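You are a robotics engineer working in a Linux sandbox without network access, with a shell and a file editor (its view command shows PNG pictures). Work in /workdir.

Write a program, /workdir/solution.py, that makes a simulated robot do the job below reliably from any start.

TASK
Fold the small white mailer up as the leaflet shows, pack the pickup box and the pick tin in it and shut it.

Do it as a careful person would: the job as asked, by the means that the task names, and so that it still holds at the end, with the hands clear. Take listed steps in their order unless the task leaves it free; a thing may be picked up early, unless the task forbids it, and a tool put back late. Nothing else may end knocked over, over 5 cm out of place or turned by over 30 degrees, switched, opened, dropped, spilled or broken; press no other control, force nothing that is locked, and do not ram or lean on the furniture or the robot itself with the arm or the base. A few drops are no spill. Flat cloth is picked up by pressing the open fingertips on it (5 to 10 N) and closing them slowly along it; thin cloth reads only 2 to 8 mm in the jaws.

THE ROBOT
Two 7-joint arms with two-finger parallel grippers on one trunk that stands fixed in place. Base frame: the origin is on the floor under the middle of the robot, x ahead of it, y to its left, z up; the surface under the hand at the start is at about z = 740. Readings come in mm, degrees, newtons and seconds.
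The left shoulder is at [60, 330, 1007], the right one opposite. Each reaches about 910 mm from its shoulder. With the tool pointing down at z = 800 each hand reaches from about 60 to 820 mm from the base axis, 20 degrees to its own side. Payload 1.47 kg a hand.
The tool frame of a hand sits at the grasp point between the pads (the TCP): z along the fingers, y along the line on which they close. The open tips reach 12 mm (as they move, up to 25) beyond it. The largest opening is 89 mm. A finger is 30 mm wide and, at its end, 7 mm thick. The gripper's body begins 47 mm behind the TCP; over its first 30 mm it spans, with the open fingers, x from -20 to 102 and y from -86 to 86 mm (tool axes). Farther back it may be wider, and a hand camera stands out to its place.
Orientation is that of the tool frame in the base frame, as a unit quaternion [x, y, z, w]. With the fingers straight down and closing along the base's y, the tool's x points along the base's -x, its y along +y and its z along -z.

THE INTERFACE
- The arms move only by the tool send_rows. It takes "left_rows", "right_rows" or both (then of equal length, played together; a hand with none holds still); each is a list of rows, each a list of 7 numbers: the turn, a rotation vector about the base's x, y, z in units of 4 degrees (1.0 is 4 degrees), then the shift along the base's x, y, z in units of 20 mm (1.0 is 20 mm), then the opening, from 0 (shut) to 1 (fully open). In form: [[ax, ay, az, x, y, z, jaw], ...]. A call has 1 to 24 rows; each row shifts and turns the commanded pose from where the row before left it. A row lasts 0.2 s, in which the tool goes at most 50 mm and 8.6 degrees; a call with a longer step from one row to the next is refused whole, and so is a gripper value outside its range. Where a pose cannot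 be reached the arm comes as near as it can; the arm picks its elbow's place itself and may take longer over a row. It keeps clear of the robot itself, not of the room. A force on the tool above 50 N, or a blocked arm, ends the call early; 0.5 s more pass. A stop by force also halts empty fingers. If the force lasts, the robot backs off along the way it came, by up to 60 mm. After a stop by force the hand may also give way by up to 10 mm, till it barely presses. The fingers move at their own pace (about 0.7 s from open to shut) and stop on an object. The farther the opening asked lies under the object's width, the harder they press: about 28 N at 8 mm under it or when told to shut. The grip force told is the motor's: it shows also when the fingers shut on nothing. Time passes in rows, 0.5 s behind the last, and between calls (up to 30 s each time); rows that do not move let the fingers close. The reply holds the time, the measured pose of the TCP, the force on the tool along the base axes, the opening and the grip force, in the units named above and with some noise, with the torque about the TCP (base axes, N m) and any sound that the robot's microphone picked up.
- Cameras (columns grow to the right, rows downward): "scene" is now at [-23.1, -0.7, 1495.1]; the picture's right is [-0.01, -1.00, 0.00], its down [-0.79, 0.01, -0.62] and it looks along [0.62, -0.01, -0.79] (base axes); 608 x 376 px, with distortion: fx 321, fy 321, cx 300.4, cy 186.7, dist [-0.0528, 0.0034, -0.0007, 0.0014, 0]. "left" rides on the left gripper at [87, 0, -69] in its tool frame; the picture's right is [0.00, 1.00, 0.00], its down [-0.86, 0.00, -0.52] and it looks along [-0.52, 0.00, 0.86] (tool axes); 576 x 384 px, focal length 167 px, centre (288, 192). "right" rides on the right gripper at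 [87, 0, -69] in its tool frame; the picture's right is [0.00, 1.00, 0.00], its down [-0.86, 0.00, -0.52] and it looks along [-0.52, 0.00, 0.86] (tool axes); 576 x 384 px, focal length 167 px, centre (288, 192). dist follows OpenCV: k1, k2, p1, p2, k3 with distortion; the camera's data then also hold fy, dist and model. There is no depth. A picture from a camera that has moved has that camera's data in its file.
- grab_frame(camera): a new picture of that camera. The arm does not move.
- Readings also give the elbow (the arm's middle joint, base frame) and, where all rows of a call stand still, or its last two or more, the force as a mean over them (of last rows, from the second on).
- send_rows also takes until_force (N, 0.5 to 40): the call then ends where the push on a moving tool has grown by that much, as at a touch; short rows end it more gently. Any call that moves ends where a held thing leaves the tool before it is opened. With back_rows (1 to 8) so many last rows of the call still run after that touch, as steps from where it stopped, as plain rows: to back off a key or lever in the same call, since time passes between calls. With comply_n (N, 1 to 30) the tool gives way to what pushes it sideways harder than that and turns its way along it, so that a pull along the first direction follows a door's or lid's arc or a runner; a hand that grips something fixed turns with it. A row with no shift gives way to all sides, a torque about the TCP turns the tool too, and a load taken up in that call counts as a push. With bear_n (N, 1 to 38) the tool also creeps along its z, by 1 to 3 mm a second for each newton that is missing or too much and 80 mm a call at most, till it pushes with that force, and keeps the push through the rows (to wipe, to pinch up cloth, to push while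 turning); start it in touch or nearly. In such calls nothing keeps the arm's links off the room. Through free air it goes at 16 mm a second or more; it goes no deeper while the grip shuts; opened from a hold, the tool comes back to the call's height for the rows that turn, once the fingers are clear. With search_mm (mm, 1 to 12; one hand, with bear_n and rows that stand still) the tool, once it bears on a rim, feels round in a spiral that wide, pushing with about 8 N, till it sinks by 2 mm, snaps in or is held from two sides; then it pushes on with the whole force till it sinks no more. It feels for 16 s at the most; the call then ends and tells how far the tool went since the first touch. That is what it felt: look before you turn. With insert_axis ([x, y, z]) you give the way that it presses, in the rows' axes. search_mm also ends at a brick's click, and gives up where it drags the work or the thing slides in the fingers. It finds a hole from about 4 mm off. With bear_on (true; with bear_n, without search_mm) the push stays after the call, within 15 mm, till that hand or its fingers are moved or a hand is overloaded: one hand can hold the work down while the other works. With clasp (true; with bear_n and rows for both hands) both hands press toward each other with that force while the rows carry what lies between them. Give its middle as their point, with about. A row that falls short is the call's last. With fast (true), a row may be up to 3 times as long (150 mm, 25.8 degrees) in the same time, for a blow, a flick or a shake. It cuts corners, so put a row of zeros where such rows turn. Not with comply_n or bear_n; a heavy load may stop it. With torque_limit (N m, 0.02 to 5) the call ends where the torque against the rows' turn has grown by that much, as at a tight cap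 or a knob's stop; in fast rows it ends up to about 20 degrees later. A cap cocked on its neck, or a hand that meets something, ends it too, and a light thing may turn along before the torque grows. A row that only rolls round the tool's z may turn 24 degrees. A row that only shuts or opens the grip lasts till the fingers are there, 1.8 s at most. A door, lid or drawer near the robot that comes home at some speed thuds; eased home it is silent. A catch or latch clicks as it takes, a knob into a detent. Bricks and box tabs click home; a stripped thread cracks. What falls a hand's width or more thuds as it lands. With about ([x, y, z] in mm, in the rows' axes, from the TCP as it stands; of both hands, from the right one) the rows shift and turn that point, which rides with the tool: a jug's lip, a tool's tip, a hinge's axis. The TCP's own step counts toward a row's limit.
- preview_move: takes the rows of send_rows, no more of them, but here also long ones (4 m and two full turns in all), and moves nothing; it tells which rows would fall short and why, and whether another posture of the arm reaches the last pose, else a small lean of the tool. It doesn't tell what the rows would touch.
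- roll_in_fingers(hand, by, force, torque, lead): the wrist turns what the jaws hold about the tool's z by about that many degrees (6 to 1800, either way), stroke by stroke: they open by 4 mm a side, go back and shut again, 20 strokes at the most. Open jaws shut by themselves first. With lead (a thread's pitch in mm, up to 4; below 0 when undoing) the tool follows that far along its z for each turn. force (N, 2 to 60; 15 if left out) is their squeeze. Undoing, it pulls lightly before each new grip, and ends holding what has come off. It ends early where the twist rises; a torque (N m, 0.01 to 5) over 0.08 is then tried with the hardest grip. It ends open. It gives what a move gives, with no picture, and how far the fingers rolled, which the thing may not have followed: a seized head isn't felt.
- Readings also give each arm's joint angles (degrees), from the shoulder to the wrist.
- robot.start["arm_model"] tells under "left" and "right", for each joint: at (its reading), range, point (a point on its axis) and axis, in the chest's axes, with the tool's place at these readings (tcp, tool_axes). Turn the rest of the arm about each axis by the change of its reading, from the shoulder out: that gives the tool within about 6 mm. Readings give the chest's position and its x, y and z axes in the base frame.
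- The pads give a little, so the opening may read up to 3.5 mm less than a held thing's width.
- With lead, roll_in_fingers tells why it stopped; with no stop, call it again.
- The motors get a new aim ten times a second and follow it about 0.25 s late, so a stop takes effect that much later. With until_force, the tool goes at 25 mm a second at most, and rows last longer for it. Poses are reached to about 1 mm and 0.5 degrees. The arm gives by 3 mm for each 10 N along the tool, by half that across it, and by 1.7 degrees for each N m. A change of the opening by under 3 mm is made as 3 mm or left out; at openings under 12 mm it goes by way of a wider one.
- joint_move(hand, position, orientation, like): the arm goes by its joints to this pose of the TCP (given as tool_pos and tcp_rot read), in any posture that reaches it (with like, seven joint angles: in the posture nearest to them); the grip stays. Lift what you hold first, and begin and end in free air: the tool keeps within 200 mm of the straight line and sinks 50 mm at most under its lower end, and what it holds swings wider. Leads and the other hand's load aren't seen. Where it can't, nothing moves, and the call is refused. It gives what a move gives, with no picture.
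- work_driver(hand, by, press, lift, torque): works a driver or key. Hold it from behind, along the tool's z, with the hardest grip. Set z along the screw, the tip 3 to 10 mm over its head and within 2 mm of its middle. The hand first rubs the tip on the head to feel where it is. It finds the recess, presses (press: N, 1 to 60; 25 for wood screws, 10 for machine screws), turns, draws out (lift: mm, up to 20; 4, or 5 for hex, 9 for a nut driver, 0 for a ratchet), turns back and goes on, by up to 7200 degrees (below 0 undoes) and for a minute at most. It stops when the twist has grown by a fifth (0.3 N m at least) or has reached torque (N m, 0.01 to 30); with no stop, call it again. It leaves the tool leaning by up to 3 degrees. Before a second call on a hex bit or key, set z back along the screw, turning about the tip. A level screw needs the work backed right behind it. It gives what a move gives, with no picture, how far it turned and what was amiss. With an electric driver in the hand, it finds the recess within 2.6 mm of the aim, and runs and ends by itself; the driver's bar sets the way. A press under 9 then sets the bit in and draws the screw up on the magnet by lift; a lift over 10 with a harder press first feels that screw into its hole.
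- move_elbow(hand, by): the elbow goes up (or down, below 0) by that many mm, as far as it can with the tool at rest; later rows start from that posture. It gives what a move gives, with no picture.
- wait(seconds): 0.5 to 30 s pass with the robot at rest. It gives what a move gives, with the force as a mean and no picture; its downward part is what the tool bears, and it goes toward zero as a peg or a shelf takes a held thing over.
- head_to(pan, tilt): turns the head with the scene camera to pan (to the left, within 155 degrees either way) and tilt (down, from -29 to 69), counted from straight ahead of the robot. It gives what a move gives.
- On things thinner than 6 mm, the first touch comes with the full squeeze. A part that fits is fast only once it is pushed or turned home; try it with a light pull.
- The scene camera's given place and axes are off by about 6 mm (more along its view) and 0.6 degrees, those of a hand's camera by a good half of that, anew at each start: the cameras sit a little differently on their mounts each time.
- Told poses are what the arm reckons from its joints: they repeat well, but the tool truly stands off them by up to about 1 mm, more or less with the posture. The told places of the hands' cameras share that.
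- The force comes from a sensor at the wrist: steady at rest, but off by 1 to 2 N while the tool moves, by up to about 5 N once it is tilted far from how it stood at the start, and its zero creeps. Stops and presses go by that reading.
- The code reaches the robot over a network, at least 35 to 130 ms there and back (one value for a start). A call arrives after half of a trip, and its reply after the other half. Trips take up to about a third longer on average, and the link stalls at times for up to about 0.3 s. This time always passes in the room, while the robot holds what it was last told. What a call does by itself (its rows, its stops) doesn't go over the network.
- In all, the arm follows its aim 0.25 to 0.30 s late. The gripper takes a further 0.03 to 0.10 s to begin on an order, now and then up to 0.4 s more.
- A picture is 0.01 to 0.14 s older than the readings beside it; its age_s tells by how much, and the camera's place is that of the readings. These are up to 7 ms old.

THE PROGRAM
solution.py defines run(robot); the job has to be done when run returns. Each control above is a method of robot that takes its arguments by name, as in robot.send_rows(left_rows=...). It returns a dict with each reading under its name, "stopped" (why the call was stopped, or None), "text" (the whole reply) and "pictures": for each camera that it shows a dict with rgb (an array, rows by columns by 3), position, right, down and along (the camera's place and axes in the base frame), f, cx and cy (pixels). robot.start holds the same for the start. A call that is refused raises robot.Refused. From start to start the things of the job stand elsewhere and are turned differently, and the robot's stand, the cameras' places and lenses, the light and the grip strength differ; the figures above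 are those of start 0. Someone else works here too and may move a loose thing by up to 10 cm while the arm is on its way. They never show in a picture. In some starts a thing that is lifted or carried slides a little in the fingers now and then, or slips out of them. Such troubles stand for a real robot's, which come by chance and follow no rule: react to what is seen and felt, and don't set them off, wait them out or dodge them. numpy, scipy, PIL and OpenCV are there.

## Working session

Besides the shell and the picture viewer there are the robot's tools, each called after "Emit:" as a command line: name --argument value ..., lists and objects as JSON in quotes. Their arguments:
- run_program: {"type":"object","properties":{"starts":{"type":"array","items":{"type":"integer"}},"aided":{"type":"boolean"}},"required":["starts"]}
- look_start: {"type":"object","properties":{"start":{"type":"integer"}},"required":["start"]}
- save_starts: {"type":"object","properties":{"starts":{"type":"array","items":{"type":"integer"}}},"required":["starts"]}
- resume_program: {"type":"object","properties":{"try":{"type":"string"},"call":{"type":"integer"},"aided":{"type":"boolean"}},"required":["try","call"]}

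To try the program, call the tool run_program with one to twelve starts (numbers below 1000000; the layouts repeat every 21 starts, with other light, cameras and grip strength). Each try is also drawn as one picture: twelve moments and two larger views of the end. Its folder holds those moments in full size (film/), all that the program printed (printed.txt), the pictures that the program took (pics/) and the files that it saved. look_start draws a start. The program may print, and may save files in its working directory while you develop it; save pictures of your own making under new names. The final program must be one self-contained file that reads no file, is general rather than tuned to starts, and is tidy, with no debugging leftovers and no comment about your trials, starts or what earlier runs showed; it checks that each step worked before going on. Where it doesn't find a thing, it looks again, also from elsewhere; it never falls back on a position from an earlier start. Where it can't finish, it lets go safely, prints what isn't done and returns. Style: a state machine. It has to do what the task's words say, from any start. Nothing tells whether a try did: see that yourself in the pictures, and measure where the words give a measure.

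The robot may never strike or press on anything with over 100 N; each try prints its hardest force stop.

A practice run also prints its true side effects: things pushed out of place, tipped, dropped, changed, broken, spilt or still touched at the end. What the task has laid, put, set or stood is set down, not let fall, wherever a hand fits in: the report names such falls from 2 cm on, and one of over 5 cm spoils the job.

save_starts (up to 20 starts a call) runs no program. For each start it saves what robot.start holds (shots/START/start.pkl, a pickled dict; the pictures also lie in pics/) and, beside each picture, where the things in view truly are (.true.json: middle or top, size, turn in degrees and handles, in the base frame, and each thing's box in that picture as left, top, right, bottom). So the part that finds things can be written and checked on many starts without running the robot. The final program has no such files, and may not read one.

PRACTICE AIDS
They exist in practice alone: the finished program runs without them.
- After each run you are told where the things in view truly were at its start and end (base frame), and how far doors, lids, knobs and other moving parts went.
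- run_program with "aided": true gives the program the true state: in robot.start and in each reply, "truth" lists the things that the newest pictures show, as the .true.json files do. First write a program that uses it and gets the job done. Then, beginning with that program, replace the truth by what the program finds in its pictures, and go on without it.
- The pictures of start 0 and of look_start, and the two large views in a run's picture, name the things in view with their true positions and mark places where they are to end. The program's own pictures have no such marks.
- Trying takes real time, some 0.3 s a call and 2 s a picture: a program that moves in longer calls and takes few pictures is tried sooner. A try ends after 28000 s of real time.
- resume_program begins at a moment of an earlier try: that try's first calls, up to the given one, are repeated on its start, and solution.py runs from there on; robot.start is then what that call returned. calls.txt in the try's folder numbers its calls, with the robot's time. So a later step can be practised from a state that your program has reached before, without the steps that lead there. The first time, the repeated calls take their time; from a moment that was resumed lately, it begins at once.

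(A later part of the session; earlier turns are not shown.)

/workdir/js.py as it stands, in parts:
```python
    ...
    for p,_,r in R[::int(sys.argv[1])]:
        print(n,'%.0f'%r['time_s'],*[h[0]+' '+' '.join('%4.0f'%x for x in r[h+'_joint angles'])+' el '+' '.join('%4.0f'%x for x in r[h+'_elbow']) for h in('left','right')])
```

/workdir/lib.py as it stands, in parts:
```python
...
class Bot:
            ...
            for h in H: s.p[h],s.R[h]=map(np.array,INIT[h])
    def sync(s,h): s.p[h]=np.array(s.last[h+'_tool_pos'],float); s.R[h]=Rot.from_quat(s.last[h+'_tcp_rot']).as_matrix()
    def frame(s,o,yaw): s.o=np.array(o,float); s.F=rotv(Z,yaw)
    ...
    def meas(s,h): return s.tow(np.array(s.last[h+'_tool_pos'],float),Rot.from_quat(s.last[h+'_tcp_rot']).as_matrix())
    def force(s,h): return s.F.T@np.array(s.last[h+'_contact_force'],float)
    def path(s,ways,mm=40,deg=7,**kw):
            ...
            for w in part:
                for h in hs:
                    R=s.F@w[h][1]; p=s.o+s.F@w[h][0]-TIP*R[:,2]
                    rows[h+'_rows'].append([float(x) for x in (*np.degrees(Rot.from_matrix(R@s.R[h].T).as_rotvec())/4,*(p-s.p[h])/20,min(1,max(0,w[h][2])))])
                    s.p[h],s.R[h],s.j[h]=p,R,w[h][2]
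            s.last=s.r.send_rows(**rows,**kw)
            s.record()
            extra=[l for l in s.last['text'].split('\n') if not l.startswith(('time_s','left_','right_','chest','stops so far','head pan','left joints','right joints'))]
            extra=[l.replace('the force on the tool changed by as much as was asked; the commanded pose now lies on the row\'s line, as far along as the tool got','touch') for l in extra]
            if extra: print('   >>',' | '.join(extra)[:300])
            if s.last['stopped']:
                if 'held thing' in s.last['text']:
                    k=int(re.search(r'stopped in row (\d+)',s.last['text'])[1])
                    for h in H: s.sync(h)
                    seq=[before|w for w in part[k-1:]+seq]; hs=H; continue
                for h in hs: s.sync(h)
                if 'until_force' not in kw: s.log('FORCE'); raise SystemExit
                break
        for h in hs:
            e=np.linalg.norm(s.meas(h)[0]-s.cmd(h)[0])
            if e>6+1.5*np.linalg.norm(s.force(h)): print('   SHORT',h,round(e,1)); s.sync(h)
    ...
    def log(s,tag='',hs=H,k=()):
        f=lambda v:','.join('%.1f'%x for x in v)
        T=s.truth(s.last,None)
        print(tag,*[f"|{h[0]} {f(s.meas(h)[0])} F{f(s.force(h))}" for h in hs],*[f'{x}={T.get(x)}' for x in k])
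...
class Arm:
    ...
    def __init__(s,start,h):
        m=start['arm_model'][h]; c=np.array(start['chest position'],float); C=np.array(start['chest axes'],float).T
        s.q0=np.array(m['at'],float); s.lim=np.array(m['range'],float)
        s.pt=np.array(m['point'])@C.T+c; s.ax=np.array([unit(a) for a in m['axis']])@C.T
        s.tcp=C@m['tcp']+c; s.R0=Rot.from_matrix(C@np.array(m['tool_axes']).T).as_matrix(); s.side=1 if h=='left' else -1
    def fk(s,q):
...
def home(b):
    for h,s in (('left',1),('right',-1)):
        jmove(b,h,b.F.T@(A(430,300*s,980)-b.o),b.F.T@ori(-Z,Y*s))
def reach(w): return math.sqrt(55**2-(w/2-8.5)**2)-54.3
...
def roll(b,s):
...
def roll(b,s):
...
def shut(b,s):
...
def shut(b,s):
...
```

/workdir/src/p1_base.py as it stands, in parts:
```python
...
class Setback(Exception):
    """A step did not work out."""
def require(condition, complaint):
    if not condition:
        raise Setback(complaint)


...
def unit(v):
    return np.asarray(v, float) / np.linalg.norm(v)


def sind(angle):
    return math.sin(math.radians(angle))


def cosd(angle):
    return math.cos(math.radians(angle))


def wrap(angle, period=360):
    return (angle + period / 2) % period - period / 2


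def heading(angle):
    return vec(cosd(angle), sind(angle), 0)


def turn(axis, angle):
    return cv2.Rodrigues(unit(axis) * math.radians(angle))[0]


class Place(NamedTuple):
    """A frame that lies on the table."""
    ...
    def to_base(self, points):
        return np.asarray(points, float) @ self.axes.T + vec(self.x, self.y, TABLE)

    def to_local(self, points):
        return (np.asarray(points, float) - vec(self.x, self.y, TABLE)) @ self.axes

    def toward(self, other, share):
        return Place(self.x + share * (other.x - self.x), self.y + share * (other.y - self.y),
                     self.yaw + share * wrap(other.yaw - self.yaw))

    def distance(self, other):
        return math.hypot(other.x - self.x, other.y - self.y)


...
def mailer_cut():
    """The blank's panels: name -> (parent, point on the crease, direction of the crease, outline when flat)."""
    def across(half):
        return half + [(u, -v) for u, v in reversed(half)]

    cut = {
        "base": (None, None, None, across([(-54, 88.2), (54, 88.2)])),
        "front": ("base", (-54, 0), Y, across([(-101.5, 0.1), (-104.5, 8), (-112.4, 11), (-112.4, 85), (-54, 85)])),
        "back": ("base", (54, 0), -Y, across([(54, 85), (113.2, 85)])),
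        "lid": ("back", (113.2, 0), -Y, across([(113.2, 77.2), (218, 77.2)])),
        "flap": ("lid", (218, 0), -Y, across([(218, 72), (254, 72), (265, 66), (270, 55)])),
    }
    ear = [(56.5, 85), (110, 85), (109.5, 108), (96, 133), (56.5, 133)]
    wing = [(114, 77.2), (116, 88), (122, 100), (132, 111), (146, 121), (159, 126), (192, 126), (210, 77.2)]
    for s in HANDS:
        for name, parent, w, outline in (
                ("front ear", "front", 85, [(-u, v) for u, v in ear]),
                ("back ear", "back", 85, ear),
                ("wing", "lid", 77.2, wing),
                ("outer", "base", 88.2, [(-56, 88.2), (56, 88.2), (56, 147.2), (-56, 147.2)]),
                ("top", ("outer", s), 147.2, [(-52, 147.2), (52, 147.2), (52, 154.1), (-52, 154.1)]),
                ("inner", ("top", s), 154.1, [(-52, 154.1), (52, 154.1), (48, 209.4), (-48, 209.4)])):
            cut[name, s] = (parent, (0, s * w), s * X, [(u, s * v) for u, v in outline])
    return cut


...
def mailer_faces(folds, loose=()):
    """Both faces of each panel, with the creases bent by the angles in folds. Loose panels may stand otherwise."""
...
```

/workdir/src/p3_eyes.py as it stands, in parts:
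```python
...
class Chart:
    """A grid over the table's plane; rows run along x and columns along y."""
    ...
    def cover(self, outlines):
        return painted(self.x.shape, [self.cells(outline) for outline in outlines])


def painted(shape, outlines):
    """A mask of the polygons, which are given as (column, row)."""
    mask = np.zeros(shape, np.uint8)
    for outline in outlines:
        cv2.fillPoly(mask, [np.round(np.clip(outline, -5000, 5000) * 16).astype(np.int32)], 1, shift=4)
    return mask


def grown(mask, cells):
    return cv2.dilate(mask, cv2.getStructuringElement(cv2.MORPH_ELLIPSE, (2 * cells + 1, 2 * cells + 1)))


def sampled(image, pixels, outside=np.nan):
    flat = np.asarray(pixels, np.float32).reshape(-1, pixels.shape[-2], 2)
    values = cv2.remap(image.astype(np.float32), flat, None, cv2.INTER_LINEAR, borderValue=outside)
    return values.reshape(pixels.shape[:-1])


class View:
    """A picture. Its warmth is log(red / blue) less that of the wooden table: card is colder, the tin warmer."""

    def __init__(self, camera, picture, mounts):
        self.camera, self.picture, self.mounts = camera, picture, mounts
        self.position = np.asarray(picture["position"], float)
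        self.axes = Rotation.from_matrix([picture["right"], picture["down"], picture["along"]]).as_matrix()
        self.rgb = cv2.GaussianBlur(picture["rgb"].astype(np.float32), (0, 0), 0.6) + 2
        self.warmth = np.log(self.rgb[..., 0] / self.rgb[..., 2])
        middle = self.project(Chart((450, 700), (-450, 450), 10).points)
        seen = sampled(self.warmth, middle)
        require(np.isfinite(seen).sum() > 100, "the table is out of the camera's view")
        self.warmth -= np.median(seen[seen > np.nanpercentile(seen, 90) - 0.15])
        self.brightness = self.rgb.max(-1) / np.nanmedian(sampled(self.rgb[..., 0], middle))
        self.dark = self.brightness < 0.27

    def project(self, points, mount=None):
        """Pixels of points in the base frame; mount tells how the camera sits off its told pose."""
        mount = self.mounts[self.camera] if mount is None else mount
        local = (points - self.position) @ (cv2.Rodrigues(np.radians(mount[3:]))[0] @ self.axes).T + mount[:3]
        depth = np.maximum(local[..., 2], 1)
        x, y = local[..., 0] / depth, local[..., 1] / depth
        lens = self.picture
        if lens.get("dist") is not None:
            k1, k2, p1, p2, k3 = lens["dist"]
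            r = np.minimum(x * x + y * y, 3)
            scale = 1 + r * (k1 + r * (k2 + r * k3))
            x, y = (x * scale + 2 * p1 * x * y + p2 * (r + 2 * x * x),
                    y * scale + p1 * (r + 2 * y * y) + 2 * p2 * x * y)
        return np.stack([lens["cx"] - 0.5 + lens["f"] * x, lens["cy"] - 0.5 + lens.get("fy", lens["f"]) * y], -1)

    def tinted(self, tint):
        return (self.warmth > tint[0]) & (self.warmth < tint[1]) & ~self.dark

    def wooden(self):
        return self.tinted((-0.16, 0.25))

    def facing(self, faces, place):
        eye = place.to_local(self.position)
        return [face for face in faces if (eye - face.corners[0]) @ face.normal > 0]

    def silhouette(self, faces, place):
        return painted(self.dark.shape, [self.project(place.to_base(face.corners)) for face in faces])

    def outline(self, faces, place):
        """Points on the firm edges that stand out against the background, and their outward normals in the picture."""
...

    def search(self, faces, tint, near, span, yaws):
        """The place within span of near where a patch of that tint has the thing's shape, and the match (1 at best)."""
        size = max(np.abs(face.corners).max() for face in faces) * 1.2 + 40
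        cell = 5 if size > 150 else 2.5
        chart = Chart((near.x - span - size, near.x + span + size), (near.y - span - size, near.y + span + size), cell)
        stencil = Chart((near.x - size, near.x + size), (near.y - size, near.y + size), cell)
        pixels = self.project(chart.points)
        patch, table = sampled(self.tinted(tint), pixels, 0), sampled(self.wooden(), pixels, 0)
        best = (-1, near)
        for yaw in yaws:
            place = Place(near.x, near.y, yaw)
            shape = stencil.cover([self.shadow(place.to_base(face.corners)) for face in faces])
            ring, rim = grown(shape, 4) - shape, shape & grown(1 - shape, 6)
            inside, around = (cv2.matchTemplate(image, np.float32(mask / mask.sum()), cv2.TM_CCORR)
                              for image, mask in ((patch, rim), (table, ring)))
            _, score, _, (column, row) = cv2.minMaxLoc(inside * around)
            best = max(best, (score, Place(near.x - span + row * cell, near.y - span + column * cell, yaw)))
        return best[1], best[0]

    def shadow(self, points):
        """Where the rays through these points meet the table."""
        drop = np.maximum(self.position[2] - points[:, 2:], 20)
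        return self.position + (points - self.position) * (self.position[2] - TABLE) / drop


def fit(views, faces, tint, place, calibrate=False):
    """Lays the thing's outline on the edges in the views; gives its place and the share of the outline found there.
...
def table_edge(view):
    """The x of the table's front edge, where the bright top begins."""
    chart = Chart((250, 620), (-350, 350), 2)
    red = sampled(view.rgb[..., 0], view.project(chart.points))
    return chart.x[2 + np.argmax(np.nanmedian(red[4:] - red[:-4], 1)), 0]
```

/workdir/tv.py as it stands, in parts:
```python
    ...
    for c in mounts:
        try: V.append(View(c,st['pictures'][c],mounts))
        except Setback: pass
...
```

```bash
cd /workdir/src && cat > p2_arms.py <<'E'

# ---------------------------------------------------------------- moving

TIP = 24.0  # from the TCP to the ends of the shut fingers
OPEN = 89.0
JOINT_STIFFNESS = vec(430, 520, 800, 800, 400, 400, 400)  # N m / rad


class Way(NamedTuple):
    """A waypoint: where the ends of the shut fingers are, the tool's axes and the opening. None: as before."""
    tip: object = None
    rot: object = None
    jaw: float = None
    step: float = 40.0  # the longest row
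    rows: int = 1  # the fewest rows

    def but(self, **changes):
        return self._replace(**changes)


def tool(along, camera):
    """Tool axes with the fingers along one direction and the camera's side toward another."""
    z = unit(along)
    x = unit(camera - z * np.dot(camera, z))
    return np.column_stack([x, np.cross(z, x), z])


def upright(camera, toward=X, lean=0):
    """Fingers down, with the wrist leaning toward a direction."""
    return turn(np.cross(Z, toward), lean) @ tool(-Z, camera)


def shortfall(jaw):
    """How far the finger ends draw back at this opening."""
    return 54.3 - math.sqrt(55 ** 2 - (jaw / 2 - 8.5) ** 2)


def jaws_at(point, rot, jaw, step=40.0):
    """The waypoint that has the middle between the open finger ends at this point."""
    return Way(np.asarray(point, float) + shortfall(jaw) * rot[:, 2], rot, jaw, step)


def against(point, normal, rot, step=40.0):
    """The waypoint at which the shut fingers rest at this point on a face with this normal."""
    a, b = rot[:, 0] @ normal, rot[:, 1] @ normal
    offset = 15 * math.tanh(5 * a) * rot[:, 0] + 7 * math.tanh(5 * b) * rot[:, 1]
    return Way(point + offset + normal * (15 * abs(a) + 7 * abs(b) - offset @ normal), rot, 0, step)


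class Chain:
    """The kinematics of one arm in the base frame."""

    def __init__(self, start, hand):
        model, origin, axes = start["arm_model"][NAME[hand]], start["chest position"], np.array(start["chest axes"])
        self.zero, self.range = np.array(model["at"]), np.array(model["range"])
        self.points, self.axes = np.array(model["point"]) @ axes + origin, np.array(model["axis"]) @ axes
        self.tcp = np.array(model["tcp"]) @ axes + origin
        self.rot = Rotation.from_matrix((np.array(model["tool_axes"]) @ axes).T).as_matrix()
        self.hand = hand

    def forward(self, joints):
        """The TCP, the tool's axes, and a point on each joint's axis and its direction."""
        rot, shift, points, axes = np.eye(3), np.zeros(3), np.zeros((7, 3)), np.zeros((7, 3))
        for i in range(7):
            points[i], axes[i] = rot @ self.points[i] + shift, rot @ self.axes[i]
            bend = turn(axes[i], joints[i] - self.zero[i])
            rot, shift = bend @ rot, bend @ (shift - points[i]) + points[i]
        return rot @ self.tcp + shift, rot @ self.rot, points, axes

    def posture(self, tcp, rot):
        """Joint angles for this pose with the elbow up and the wrist unflipped."""
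        camera = self.hand * math.degrees(math.atan2(rot[1, 0], rot[0, 0]))
        wanted = vec(0, 20, 15, 110, 0, 50, wrap(camera + 35) - 15)
        joints = wanted.copy()
        for k in range(60):
            at, axes_now, points, axes = self.forward(joints)
            error = np.r_[(tcp - at) / 300, cv2.Rodrigues(rot @ axes_now.T)[0].ravel()]
            jacobian = np.vstack([np.cross(axes, at - points).T / 300, axes.T])
            inverse = jacobian.T @ np.linalg.inv(jacobian @ jacobian.T + 1e-3 * np.eye(6))
            change = inverse @ error + (k < 45) * 0.3 * (np.eye(7) - inverse @ jacobian) @ np.radians(wanted - joints)
            joints += np.degrees(change * min(1, 0.4 / (np.abs(change).max() + 1e-9)))
            joints = np.clip(joints, self.range[:, 0] + 2, self.range[:, 1] - 2)
        return joints


class Arms:
    """Moves both arms along waypoints that are given in a frame on the table."""

    def __init__(self, robot):
        self.robot, self.reply = robot, robot.start
        self.frame = Place(0, 0)
        self.chains = {hand: Chain(robot.start, hand) for hand in HANDS}
        self.ordered = {hand: self.measured(hand) for hand in HANDS}
        self.jaws = {hand: self.width(hand) for hand in HANDS}
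        self.clicks = 0

    def reading(self, hand, name):
        return np.asarray(self.reply[f"{NAME[hand]}_{name}"], float)

    def measured(self, hand):
        return self.reading(hand, "tool_pos"), Rotation.from_quat(self.reading(hand, "tcp_rot")).as_matrix()

    def width(self, hand):
        return float(self.reading(hand, "width"))

    def force(self, hand):
        return self.reading(hand, "contact_force") @ self.frame.axes

    def local(self, tcp, rot):
        return self.frame.to_local(tcp + TIP * rot[:, 2]), self.frame.axes.T @ rot

    def in_base(self, way):
        rot = self.frame.axes @ way.rot
        return self.frame.to_base(way.tip) - TIP * rot[:, 2], rot

    def aim(self, hand):
        """The waypoint that the hand was last sent to."""
        return Way(*self.local(*self.ordered[hand]), self.jaws[hand])

    def tip(self, hand):
        """Where the hand's finger ends are."""
        return self.local(*self.measured(hand))[0]

    def give(self, hand, force):
        """How far the arm gives way to this force on the finger ends."""
        tcp, rot, points, axes = self.chains[hand].forward(self.reading(hand, "joint angles"))
        jacobian = (np.cross(axes, tcp + TIP * rot[:, 2] - points) @ self.frame.axes).T / 1000
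        return 1000 * (jacobian / JOINT_STIFFNESS) @ jacobian.T @ force

    def rows_for(self, routes):
        """Cuts the hands' routes into rows that keep step with each other."""
        now, rows = {hand: self.aim(hand) for hand in routes}, []
        for k in range(max(map(len, routes.values()))):
            legs, count = {}, 1
            for hand, route in routes.items():
                way, old = route[k] if k < len(route) else Way(), now[hand]
                new = Way(*(old[i] if way[i] is None else way[i] for i in range(3)))
                shift, spin = np.asarray(new.tip, float) - old.tip, Rotation.from_matrix(new.rot @ old.rot.T)
                legs[hand], now[hand] = (old, shift, spin.as_rotvec(), new.jaw), new.but(tip=old.tip + shift)
                count = max(count, way.rows, math.ceil(np.linalg.norm(shift) / way.step - 1e-6),
                            math.ceil(math.degrees(spin.magnitude()) / 7 - 1e-6))
            rows += [{hand: Way(old.tip + shift * i / count, cv2.Rodrigues(spin * i / count)[0] @ old.rot, jaw)
                      for hand, (old, shift, spin, jaw) in legs.items()} for i in range(1, count + 1)]
        return rows

    def send(self, rows, **options):
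        """Plays up to 24 rows; tells why they were stopped, if they were."""
        lists, ordered, jaws = {}, dict(self.ordered), dict(self.jaws)
        for row in rows:
            for hand, way in row.items():
                (tcp, rot), (old_tcp, old_rot) = self.in_base(way), ordered[hand]
                spin = np.degrees(Rotation.from_matrix(rot @ old_rot.T).as_rotvec())
                lists.setdefault(f"{NAME[hand]}_rows", []).append(
                    np.r_[spin / 4, (tcp - old_tcp) / 20, np.clip(way.jaw / OPEN, 0, 1)].tolist())
                ordered[hand], jaws[hand] = (tcp, rot), way.jaw
        self.reply = self.robot.send_rows(**lists, **options)
        self.ordered, self.jaws = ordered, jaws
        self.clicks += self.reply["text"].count("click")
        if self.reply["stopped"]:
            touch = "as much as was asked" in self.reply["text"]
            self.ordered.update({hand: self.measured(hand) for hand in (rows[0] if touch else HANDS)})
            return "touch" if touch else "loss" if "held thing" in self.reply["text"] else "block"
        return None

    def move(self, routes, holding=False, **options):
        """Takes the hands along their routes (hand -> waypoints). True if until_force ended the move."""
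        rows = self.rows_for(routes)
        while rows:
            before = {hand: self.aim(hand) for hand in HANDS}
            stop = self.send(rows[:24], **options)
            if stop == "touch":
                return True
            require(stop != "block", "a hand was blocked")
            require(stop != "loss" or not holding, "the thing slipped out of the fingers")
            if stop:  # Card that only lay between the open jaws has left them.
                done = int(re.search(r"stopped in row (\d+)", self.reply["text"])[1]) - 1
                rest = rows[done:]
                rows = self.rows_for({hand: [rest[0].get(hand, before[hand])] for hand in HANDS}) + rest[1:]
            else:
                rows = rows[24:]
        for hand in routes:
            if np.linalg.norm(self.tip(hand) - self.aim(hand).tip) > 10 + 1.5 * np.linalg.norm(self.force(hand)):
                self.ordered[hand] = self.measured(hand)
                raise Setback(f"the {NAME[hand]} hand fell short of its aim")
        return False

    def go(self, hand, *ways, **options):
        return self.move({hand: ways}, **options)

    def shift(self, hand, by, step=40.0, **options):
        return self.go(hand, Way(self.aim(hand).tip + by, step=step), **options)

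    def repose(self, hand, way):
        """Takes a hand in free air to this waypoint, by its joints unless its posture is already about right."""
        tcp, rot = self.in_base(way)
        joints = self.chains[hand].posture(tcp, rot)
        if np.abs(joints - self.reading(hand, "joint angles")).max() > 35:
            self.reply = self.robot.joint_move(hand=NAME[hand], position=tcp.tolist(), like=joints.tolist(),
                                               orientation=Rotation.from_matrix(rot).as_quat().tolist())
            self.ordered[hand] = self.measured(hand) if self.reply["stopped"] else (tcp, rot)
            require(not self.reply["stopped"], "a hand was blocked")
        else:
            self.go(hand, way)

    def push(self, hand, direction, force, zero):
        """Leans the fingers along direction until they push with this force more than at the reading zero."""
        for _ in range(2):
            missing = force + (self.force(hand) - zero) @ direction
            if abs(missing) < max(1.5, 0.15 * force):
                break
            self.shift(hand, self.give(hand, np.clip(missing, -force, force) * direction), step=4)
        return -(self.force(hand) - zero) @ direction

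    def hold_down(self, hand, point, rot, force):
        """Presses the shut fingers down on the card at this point."""
        tip = np.asarray(point, float) + (15 * abs(rot[2, 0]) + 6.5 * abs(rot[2, 1])) * Z
        self.go(hand, Way(tip + 22 * Z, rot, 0), Way(tip + 8 * Z, step=14))
        zero = self.force(hand)
        self.go(hand, Way(tip + 2 * Z), Way(tip - self.give(hand, force * Z), step=8))
        require(self.push(hand, -Z, force, zero) > force / 2 and abs(self.tip(hand)[2] - tip[2]) < 8,
                "the fingers did not come to bear on the mailer")

E
```

```text
(no output)
```

```bash
cd /workdir/src && cat > p4_plan.py <<'E'

# ---------------------------------------------------------------- where to work

def rectangle(u0, u1, v0, v1):
    return np.array([(u0, v0, 0), (u1, v0, 0), (u1, v1, 0), (u0, v1, 0)], float)


# The room that the mailer and the fingers take on the table, and that the hands take above it.
SIDE_WALLS = rectangle(-56, 56, -213, 213)
BLANK = [SIDE_WALLS, rectangle(-113, 212, -130, 130), rectangle(212, 270, -72, 72)]
ROOM_TURNED = BLANK + [rectangle(270, 345, -25, 25), rectangle(-170, -112, -70, 50), rectangle(-100, 100, -160, 160)]
ROOM_SQUARE = [SIDE_WALLS, rectangle(-125, 190, -200, 200), rectangle(-22, 22, -250, 250)]
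AIR_TURNED = [rectangle(270, 380, -40, 60), rectangle(-120, -30, 100, 180)]
AIR_SQUARE = [rectangle(-60, 125, -340, 340)]

TURNED_YAW = -65  # With the lid pointing to the right, its far edge is within reach.
SHOULDERS = {hand: vec(60, 330 * hand) for hand in HANDS}


class Slide(NamedTuple):
    """A move of the flat blank with a finger in each of two opposite inner corners of its outline."""
    start: Place
    end: Place
    corners: dict


class Layout:
    """The table with what stands on it, and the places chosen for the work."""

    def __init__(self, view, edge, blank, items):
        self.edge, self.blank = edge, blank
        self.chart = Chart((edge + 15, edge + 520), (-680, 680), 4)
        wood = sampled(view.wooden(), view.project(self.chart.points), 0) > 0.5
        known = self.chart.cover([blank.to_base(outline) for outline in BLANK] + [
            view.shadow(place.to_base(face.corners)) for item, place in items.items() for face in item.faces])
        self.taken = cv2.morphologyEx(np.uint8(~wood & (grown(known, 4) == 0)), cv2.MORPH_OPEN, np.ones((4, 4)))
        self.free = cv2.distanceTransform(1 - self.taken, cv2.DIST_L2, 5) * self.chart.cell
        self.turned, self.square = min(self.choices(), key=lambda places: self.cost(*places, items))

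    def choices(self):
        for y in range(-60, 121, 15):
            for back in (0, 30, 60):
                yield (Place(max(self.edge + 110, 445), y, TURNED_YAW),
                       Place(float(np.clip(500, self.edge + 60, self.edge + 140)), y - back, 0))

    def cost(self, turned, square, items):
        room = self.room(self.blank, turned, square)
        air = self.swept(AIR_TURNED, turned) | self.swept(AIR_SQUARE, square)
        crowding = np.maximum(20 - self.free[(room | air) > 0], 0).sum() / 20
        in_way = sum(self.overlaps(room, item, place) for item, place in items.items())
        return crowding + 12 * in_way + 0.15 * abs(square.y) + 0.05 * abs(turned.y - 30)

    def swept(self, outlines, start, end=None):
        places = [start.toward(end, share) for share in np.linspace(0, 1, 12)] if end else [start]
        return self.chart.cover([place.to_base(outline) for place in places for outline in outlines])

    def room(self, flat, turned, square):
        """The room needed from now on; flat and turned are None once the mailer has left these places."""
        room = self.swept(ROOM_SQUARE, square)
        if turned:
            room |= self.swept(ROOM_TURNED, turned) | self.swept([SIDE_WALLS], turned, square)
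        if flat:
            room |= self.swept(BLANK, flat, turned)
        return room

    def footprint(self, item, place):
        return self.chart.cover([place.to_base(item.faces[0].corners)])

    def overlaps(self, room, item, place):
        return bool((grown(self.footprint(item, place), 1) & room).any())

    def spot_for(self, item, place, hand, room):
        """The nearest place for an item that is clear of this room and leaves space for the hand."""
        clear = cv2.distanceTransform(1 - room, cv2.DIST_L2, 5) * self.chart.cell
        x, y = self.chart.x, self.chart.y
        good = ((clear > item.radius + 20) & (self.free > item.radius + 45) & (x > self.edge + 70)
                & (np.hypot(x - SHOULDERS[hand][0], y - SHOULDERS[hand][1]) < 660) & (hand * y > 0))
        require(good.any(), f"there is no room for the {item.name}")
        nearest = np.argmin(np.where(good, np.hypot(x - place.x, y - place.y), np.inf))
        return Place(x.flat[nearest], y.flat[nearest], place.yaw)

    def strain(self, slide):
        """By how much a slide comes too near to the limits of the table or the arms."""
        worst = -np.inf
        for share in np.linspace(0, 1, 7):
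            place = slide.start.toward(slide.end, share)
            at = {hand: place.to_base(slide.corners[hand])[:2] for hand in HANDS}
            worst = max(worst, at[RIGHT][1] - at[LEFT][1] - 10, *(self.edge + 8 - p[0] for p in at.values()),
                        *(np.linalg.norm(p - SHOULDERS[hand]) - 690 for hand, p in at.items()))
        return worst

    def best_slide(self, start, end):
        slides = [Slide(start, end, {hand: hand * vec(u, v, 0) for hand in HANDS})
                  for v in (140, -140) for u in (-71, 71)]
        return min(slides, key=self.strain)

    def next_slide(self, start):
        """A slide to the turned place, or to a place on the way if no pair of corners serves all along."""
        direct = self.best_slide(start, self.turned)
        if self.strain(direct) <= 0:
            return direct
        stops = [Place(self.edge + x, start.toward(self.turned, 0.5).y, start.toward(self.turned, share).yaw)
                 for x in range(110, 201, 15) for share in (0, 0.25, 0.5, 0.75, 1)]
        firsts = [self.best_slide(start, stop) for stop in stops]
        first = min(firsts, key=lambda slide: max(self.strain(slide), self.strain(self.best_slide(slide.end, self.turned))))
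        return min(first, direct, key=self.strain)

E
cat > p5_job.py <<'E'

# ---------------------------------------------------------------- hand poses at the mailer

def behind(point, end, lean, jaw=0, depth=0, step=12):
    """Pushing toward the base from the back (end = 1) or the front (-1), the wrist leaning away from it.

    The point is on the front edge of the shut fingers, or on the far pad of the open ones, depth above its end.
    """
    rot = upright(Y, end * X, lean)
    across = -end * jaw / 2 if jaw else end * 6.5
    return jaws_at(np.asarray(point, float) + across * rot[:, 1] + depth * rot[:, 2], rot, jaw, step)


def on_end_wall(end, v, angle, lean, out=1.5, step=12):
    """Pushing near the top of the back or front wall as it stands at this angle."""
    up, outward = vec(end * cosd(angle), 0, sind(angle)), vec(end * sind(angle), 0, -cosd(angle))
    radius = np.interp(angle, (100, 140), (50, 52))
    return behind(vec(end * 54, v, 1.5) + radius * up + out * outward, end, lean, step=step)


def on_ear(side, end, angle, step=15):
    """Pushing an ear as it stands at this angle; the wrist leans clear of the lid and of the other hand."""
    if end > 0:
        swing, lean = np.interp(angle, (0, 30, 60, 90, 120), (0, 10, 30, 60, 85)), np.interp(angle, (30, 120), (35, 28))
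    else:
        swing, lean = np.interp(angle, (60, 150), (0, -50)), np.interp(angle, (60, 150), (20, 25))
    along, normal = vec(-end * sind(angle), side * cosd(angle), 0), vec(end * cosd(angle), side * sind(angle), 0)
    rot = upright(side * Y, vec(-sind(swing), side * cosd(swing), 0), lean)
    return against(vec(end * 56, side * 85, 24) + 36 * along + 1.5 * normal, normal, rot, step)


def at_side_wall(side, w, z, lean=0, step=15):
    """The inner edge of the shut finger ends at (w, z), the wrist leaning outward."""
    rot = upright(-side * Y, side * Y, lean)
    return Way(vec(0, side * w, z) - 15 * rot[:, 0], rot, 0, step)


def astride(side, inner, z, outer, lean=0, step=8):
    """The jaws across a side wall: the inner pad's end at (inner, z), the outer one's at w = outer."""
    jaw = (outer - inner) / cosd(lean)
    middle = vec(0, side * (inner + outer) / 2, z - jaw / 2 * sind(lean))
    return jaws_at(middle, upright(-X, side * Y, lean), jaw, step)


def lid_axes(tilt):
    """Along the lid from its hinge, and out of its inner face. The lid is shut at a tilt of 0 and upright at 90."""
    return vec(-cosd(tilt), 0, sind(tilt)), vec(-sind(tilt), 0, -cosd(tilt))


def on_lid(tilt, along, v=0, depth=0):
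    up, inward = lid_axes(tilt)
    return vec(54.6, v, 60.7) + along * up + depth * inward


def on_flap(tilt, fold, along, clear=0):
    """A point on the flap's outer face, or clear of it."""
    ahead, inward = lid_axes(tilt - fold)
    return on_lid(tilt, 104.8) + along * ahead - (1.5 + clear) * inward


def beside_lid(side, tilt, w, depth, jaw, along=55, step=15):
    """Reaching in from the side with the jaws across the lid; the front pad ends at w, depth before the lid."""
    up = lid_axes(tilt)[0]
    rot = tool(-side * Y * cosd(18) - up * sind(18), up)
    return jaws_at(on_lid(tilt, along, side * w, depth - jaw / 2), rot, jaw, step)


def spanning(rear, front, step):
    """The left hand from above, with the ends of its two pads at these points."""
    return jaws_at((rear + front) / 2, tool(np.cross(Y, rear - front), -Y), np.linalg.norm(rear - front), step)


def over_crease(tilt, fold):
    """One pad on the lid and one on the flap, which keeps the flap folded as the lid comes down."""
    return spanning(on_lid(tilt, 78, 0, -1.5), on_flap(tilt, fold, 33), 12)


def backward(slope):
    return vec(cosd(slope), 0, -sind(slope))


# ---------------------------------------------------------------- the job

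class State(Enum):
    SURVEY = auto()
    TURN_BLANK = auto()
    LIFT_LID = auto()
    BACK_WALL = auto()
    FRONT_WALL = auto()
    SQUARE_UP = auto()
    RIGHT_EARS = auto()
    LEFT_EARS = auto()
    LEFT_WALL = auto()
    RIGHT_WALL = auto()
    PACK_BOX = auto()
    PACK_TIN = auto()
    WINGS = auto()
    SHUT_LID = auto()
    DONE = auto()


class Job:
    """The state machine. Each step looks, acts, checks the result and names the next state, or raises Setback."""

    ATTEMPTS = 4

    def __init__(self, robot):
        self.robot, self.arms = robot, Arms(robot)
        self.mounts = {camera: np.zeros(6) for camera in ("scene", "left", "right")}
        self.edge = self.layout = self.mailer = None
        self.folds, self.loose, self.items = {}, set(), {}
        self.state, self.setbacks = State.SURVEY, Counter()

    def run(self):
        steps = {
            State.SURVEY: self.survey,
            State.TURN_BLANK: self.turn_blank,
            State.LIFT_LID: self.lift_lid,
            State.BACK_WALL: self.back_wall,
            State.FRONT_WALL: self.front_wall,
            State.SQUARE_UP: self.square_up,
            State.RIGHT_EARS: lambda: self.ears(RIGHT, State.LEFT_EARS),
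            State.LEFT_EARS: lambda: self.ears(LEFT, State.LEFT_WALL),
            State.LEFT_WALL: self.left_wall,
            State.RIGHT_WALL: self.right_wall,
            State.PACK_BOX: self.pack_box,
            State.PACK_TIN: self.pack_tin,
            State.WINGS: self.wings,
            State.SHUT_LID: self.shut_lid,
        }
        while self.state is not State.DONE:
            try:
                self.state = steps[self.state]()
            except (Setback, self.robot.Refused) as trouble:
                print(f"{self.state.name}: {trouble}")
                self.setbacks[self.state] += 1
                self.let_go()
                if self.setbacks[self.state] >= self.ATTEMPTS:
                    print("Not done:", ", ".join(s.name for s in State if self.state.value <= s.value < State.DONE.value))
                    return
        print("The mailer is folded, packed and shut.")

    # ---- looking

    def view(self, camera):
        return View(camera, self.robot.grab_frame(camera=camera)["pictures"][camera], self.mounts, self.edge)

    def locate(self, *hands):
        """Measures where the mailer is with these hands' cameras, and works in its frame from now on."""
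        faces = mailer_faces(self.folds, self.loose)
        views = [self.view(NAME[hand]) for hand in hands]
        place, share = fit(views, faces, CARD_TINT, self.mailer)
        if share < 0.6:
            views.append(self.view("scene"))
            yaws = self.mailer.yaw + np.arange(-48, 49, 6)
            guesses = [view.search(faces, CARD_TINT, self.mailer, 140, yaws)[0] for view in views]
            place, share = max([(place, share)] + [fit(views, faces, CARD_TINT, guess) for guess in guesses],
                               key=lambda result: result[1])
            require(share > 0.45, "the mailer is not to be seen")
        self.mailer = self.arms.frame = place
        return views

    def bare(self, views, otherwise):
        """Whether the table shows where the mailer would, if its creases stood otherwise."""
        table = rectangle(self.edge + 8, self.edge + 330, -420, 420) + TABLE * Z
        wood = total = 0
        for view in views:
            region = view.silhouette(mailer_faces(self.folds | otherwise), self.mailer) & view.covering(table)
            region = (region > grown(view.silhouette(mailer_faces(self.folds), self.mailer), 3)) & ~view.dark
            wood, total = wood + np.sum(region & view.wooden()), total + np.sum(region)
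        return total < 30 or wood / total > 0.6

    def find(self, item, views):
        """Where the item lies on the table, or None."""
        near = Place(self.edge + 220, 0)
        place, score = max((view.search(item.faces, item.tint, near, 600, item.yaws, item.mark) for view in views),
                           key=lambda result: result[1])
        return fit(views, item.faces, item.tint, place)[0] if score > 0.4 else None

    # ---- hands

    def park(self, hand, camera=90):
        """Takes a hand up and aside, into a good posture. Its camera's heading: 0 ahead, 90 outward, -90 inward."""
        self.arms.frame = Place(min(self.mailer.x - 50, self.edge + 90), self.mailer.y)
        tip = self.arms.aim(hand).tip
        spot = vec(0, hand * 270, 250)
        self.arms.go(hand, Way(vec(tip[0], tip[1], max(tip[2], 130))), Way(spot))
        self.arms.repose(hand, Way(spot, upright(heading(hand * camera))))
        self.arms.frame = self.mailer

    def let_go(self):
        """Opens the jaws a little and draws both hands back along their fingers."""
        for hand in HANDS:
            try:
                tip, rot = self.arms.local(*self.arms.measured(hand))
                jaw = min(self.arms.width(hand) + 12, OPEN)
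                self.arms.go(hand, Way(tip, rot, jaw, rows=2), Way(tip - (tip[2] < 200) * 90 * rot[:, 2], step=15))
            except (Setback, self.robot.Refused) as trouble:
                print(f"While letting go: {trouble}")

    def prise(self, hand, end, v, radius, force, top):
        """Lifts a flat flap by friction on its edge, to the angle top, and lets it spring back part of the way."""
        arms, out = self.arms, end * X
        edge = vec(end * (54 + radius + 6.5), v, -1.5)
        arms.go(hand, Way(edge + 9 * out + 30 * Z, upright(Y), 0), Way(edge + 9 * out + 8 * Z))
        zero = arms.force(hand)
        arms.go(hand, *(Way(tip, step=4) for tip in (edge + 9 * out, edge + out, edge - arms.give(hand, force * out))))
        require(arms.push(hand, -out, force, zero) > force / 2, "the finger did not find the card's edge")
        start = arms.aim(hand).tip
        first = math.degrees(16 / radius)
        arms.go(hand, *(Way(start + radius * ((cosd(a) - 1) * out + sind(a) * Z), step=3 if a <= first else 10)
                        for a in (*np.linspace(0, first, 4)[1:], *np.linspace(first, top, 6)[1:])))
        held = np.linalg.norm(arms.force(hand) - zero) > 2.5
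        arms.go(hand, Way(edge + 15 * out + 0.6 * radius * sind(top) * Z, step=25))
        return held

    def crease(self, hand, end, v, arc, last):
        """Bends an end wall far over, so that it springs back to about upright."""
        arms = self.arms
        zero = arms.force(hand)
        arms.go(hand, *(on_end_wall(end, v, angle, lean) for angle, lean in arc + ((120, 40), (140, 33), (155, 28))))
        for angle in last:
            if np.linalg.norm(arms.force(hand) - zero) < 27:
                arms.go(hand, on_end_wall(end, v, angle, 25, step=5))
        resisted = np.linalg.norm(arms.force(hand) - zero) > 4
        arms.go(hand, *(on_end_wall(end, v, angle, lean, 4, 20) for angle, lean in ((150, 30), (120, 40), (90, 42))),
                behind((end * 115, v, 45), end, 42, step=20))
        require(resisted, "the wall was not under the finger")

    def steady(self, hand):
        """One hand holds the base down, leaning out of the other's way."""
        rot = upright(hand * Y, hand * Y, 20)
        self.arms.go(hand, Way((-10, hand * 60, 120), rot, 0))
        self.arms.hold_down(hand, (0, hand * 30, CARD), rot, 22)

    @staticmethod
    def lookout(hand):
        return Way((0, hand * 150, 150), upright(hand * Y), 0)

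    # ---- finding things and making room

    def survey(self):
        arms = self.arms
        arms.frame = Place(0, 0)
        for hand in HANDS:
            arms.repose(hand, Way((340, hand * 500, 250), upright(hand * Y)))
        self.robot.head_to(pan=(0, 15, -15)[self.setbacks[State.SURVEY] % 3], tilt=54)
        self.edge = None
        scene = self.view("scene")
        self.edge, faces = scene.edge, mailer_faces({})
        place, score = scene.search(faces, CARD_TINT, Place(self.edge + 180, 0), 320, range(-180, 180, 6))
        require(score > 0.5, "the mailer is not to be seen")
        place = fit([scene], faces, CARD_TINT, place)[0]

        # Two views by each hand tell both where the blank is and how the cameras sit on their mounts.
        views, arms.frame = [scene], Place(min(place.x, self.edge + 150, 580), place.y)
        for cameras in ({hand: hand * Y for hand in HANDS}, {hand: X for hand in HANDS}):
            arms.move({hand: [Way((0, hand * 140, 170), upright(cameras[hand]), 0), Way(rows=2)] for hand in HANDS})
            views += [self.view(NAME[hand]) for hand in HANDS]
        self.mailer, share = fit(views, faces, CARD_TINT, place, calibrate=True)
        require(share > 0.8, "the pictures of the mailer do not agree")
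        self.edge = table_edge(scene)
        self.items = {item: self.find(item, [scene]) or self.find(item, views) for item in (BOX, TIN)}
        require(all(self.items.values()), "the pickup box or the pick tin is not to be seen")
        self.layout = Layout(scene, self.edge, self.mailer, self.items)
        return State.TURN_BLANK

    def make_room(self, views):
        """Moves aside an item that lies where the mailer or the fingers are going to be; tells whether it did."""
        flat = self.mailer if self.state is State.TURN_BLANK else None
        turned = self.layout.turned if self.state.value <= State.SQUARE_UP.value else None
        room = self.layout.room(flat, turned, self.layout.square if turned else self.mailer)
        for item in self.items:
            place = self.items[item] = self.find(item, views) or self.items[item]
            if self.layout.overlaps(room, item, place):
                others = sum(self.layout.footprint(other, at) for other, at in self.items.items() if other is not item)
                hand = self.pick(item)
                spot = self.layout.spot_for(item, self.arms.frame, hand, room | others)
                self.arms.go(hand, Way((0, 0, 20), step=10), holding=True)
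                self.arms.frame = spot
                self.arms.go(hand, Way((0, 0, 20), step=20), holding=True)
                self.set_down(hand, item, (0, 0, 0))
                self.items[item] = spot
                self.park(hand)
                return True
        return False

    def pick(self, item):
        """Grips an item where it lies, in whose frame the arms are then; gives the hand that holds it."""
        arms, place = self.arms, self.items[item]
        hand = LEFT if place.y > self.mailer.y else RIGHT
        self.park(-hand)

        def gripped_at(at):
            camera = wrap(hand * at.yaw + 105, 180) - 105 if item is BOX else -135
            return Place(at.x, at.y, hand * camera)

        self.park(hand, hand * gripped_at(place).yaw)
        jaw, heights = item.width + 26, [110, 38]
        for _ in range(6):
            arms.frame = gripped_at(place)
            arms.go(hand, jaws_at((0, 0, heights[0]), upright(X), jaw), Way(rows=2))
            view = self.view(NAME[hand])
            seen, share = fit([view], item.faces, item.tint, place)
            if share < 0.5 or view.share_of(item, seen) < 0.2:
                heights = [110, 38]
                arms.go(hand, jaws_at((0, 0, 150), upright(X), jaw), Way(rows=2))
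                seen = self.find(item, [self.view(NAME[hand]), self.view("scene")])
                if not seen:
                    self.items[item] = self.look_around_for(item)
                    raise Setback(f"the {item.name} was no longer there")
            elif seen.distance(place) < 15:
                heights.pop(0)
            place = self.items[item] = seen
            if not heights:
                break
        require(not heights, f"the {item.name} is hard to make out")
        arms.frame = gripped_at(place)
        require(not arms.go(hand, jaws_at((0, 0, 26), upright(X), jaw), jaws_at((0, 0, 7), upright(X), jaw, 5),
                            until_force=6), f"a finger came down on the {item.name}")
        arms.go(hand, jaws_at((0, 0, 7), upright(X), item.width).but(jaw=0), Way(rows=2))
        require(abs(arms.width(hand) - item.width) < 4, f"the {item.name} is not squarely in the jaws")
        return hand

    def look_around_for(self, item):
        for hand in HANDS:
            self.park(hand)
        return self.find(item, [self.view(camera) for camera in self.mounts]) or self.items[item]

    def set_down(self, hand, item, point):
        """Lowers the held item until it stands at this point, and lets go of it."""
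        arms, rot = self.arms, self.arms.aim(hand).rot
        low = jaws_at(np.add(point, (0, 0, 4)), rot, item.width, 5).but(jaw=0)
        arms.go(hand, low, holding=True, until_force=4)
        require(arms.tip(hand)[2] < low.tip[2] + 14, f"the {item.name} came down on something")
        tip = arms.tip(hand)
        arms.go(hand, Way(tip, jaw=item.width + 8), Way(rows=2), Way(tip + 38 * Z, step=15))

    # ---- the end walls

    def turn_blank(self):
        arms = self.arms
        if self.make_room(self.locate(*HANDS)):
            return self.state
        slide = self.layout.next_slide(self.mailer)
        middle = slide.start.toward(slide.end, 0.5).yaw
        rots = {hand: upright(X if abs(wrap(hand * middle + 10)) < 100 else -X) for hand in HANDS}

        def fingers(spread, z, step=40):
            return {hand: Way(corner + spread * np.sign(corner) + z * Z, rots[hand], 0, step)
                    for hand, corner in slide.corners.items()}

        def move(*stations):
            arms.move({hand: [station[hand] for station in stations] for hand in HANDS})

        move(fingers(10, 150), fingers(10, 70))
        self.locate(*HANDS)
        if self.mailer.distance(slide.start) > 15:
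            move(fingers(10, 150))
            raise Setback("the mailer has been moved")
        move(fingers(10, 6), fingers(10, -1.5, 8), fingers(-1, -1.5, 8))
        grip, route = fingers(-1, -1.5), [self.mailer.toward(slide.end, share) for share in np.linspace(0, 1, 15)[1:]]
        move(*({hand: self.carried(grip[hand], place) for hand in HANDS} for place in route))
        self.mailer = arms.frame = route[-1]
        move(fingers(5, 0), fingers(10, 70), fingers(10, 150))
        self.locate(*HANDS)
        require(self.mailer.distance(slide.end) < 12 and abs(wrap(self.mailer.yaw - slide.end.yaw)) < 5,
                "the mailer did not follow the fingers")
        return State.LIFT_LID if slide.end is self.layout.turned else self.state

    def carried(self, way, place):
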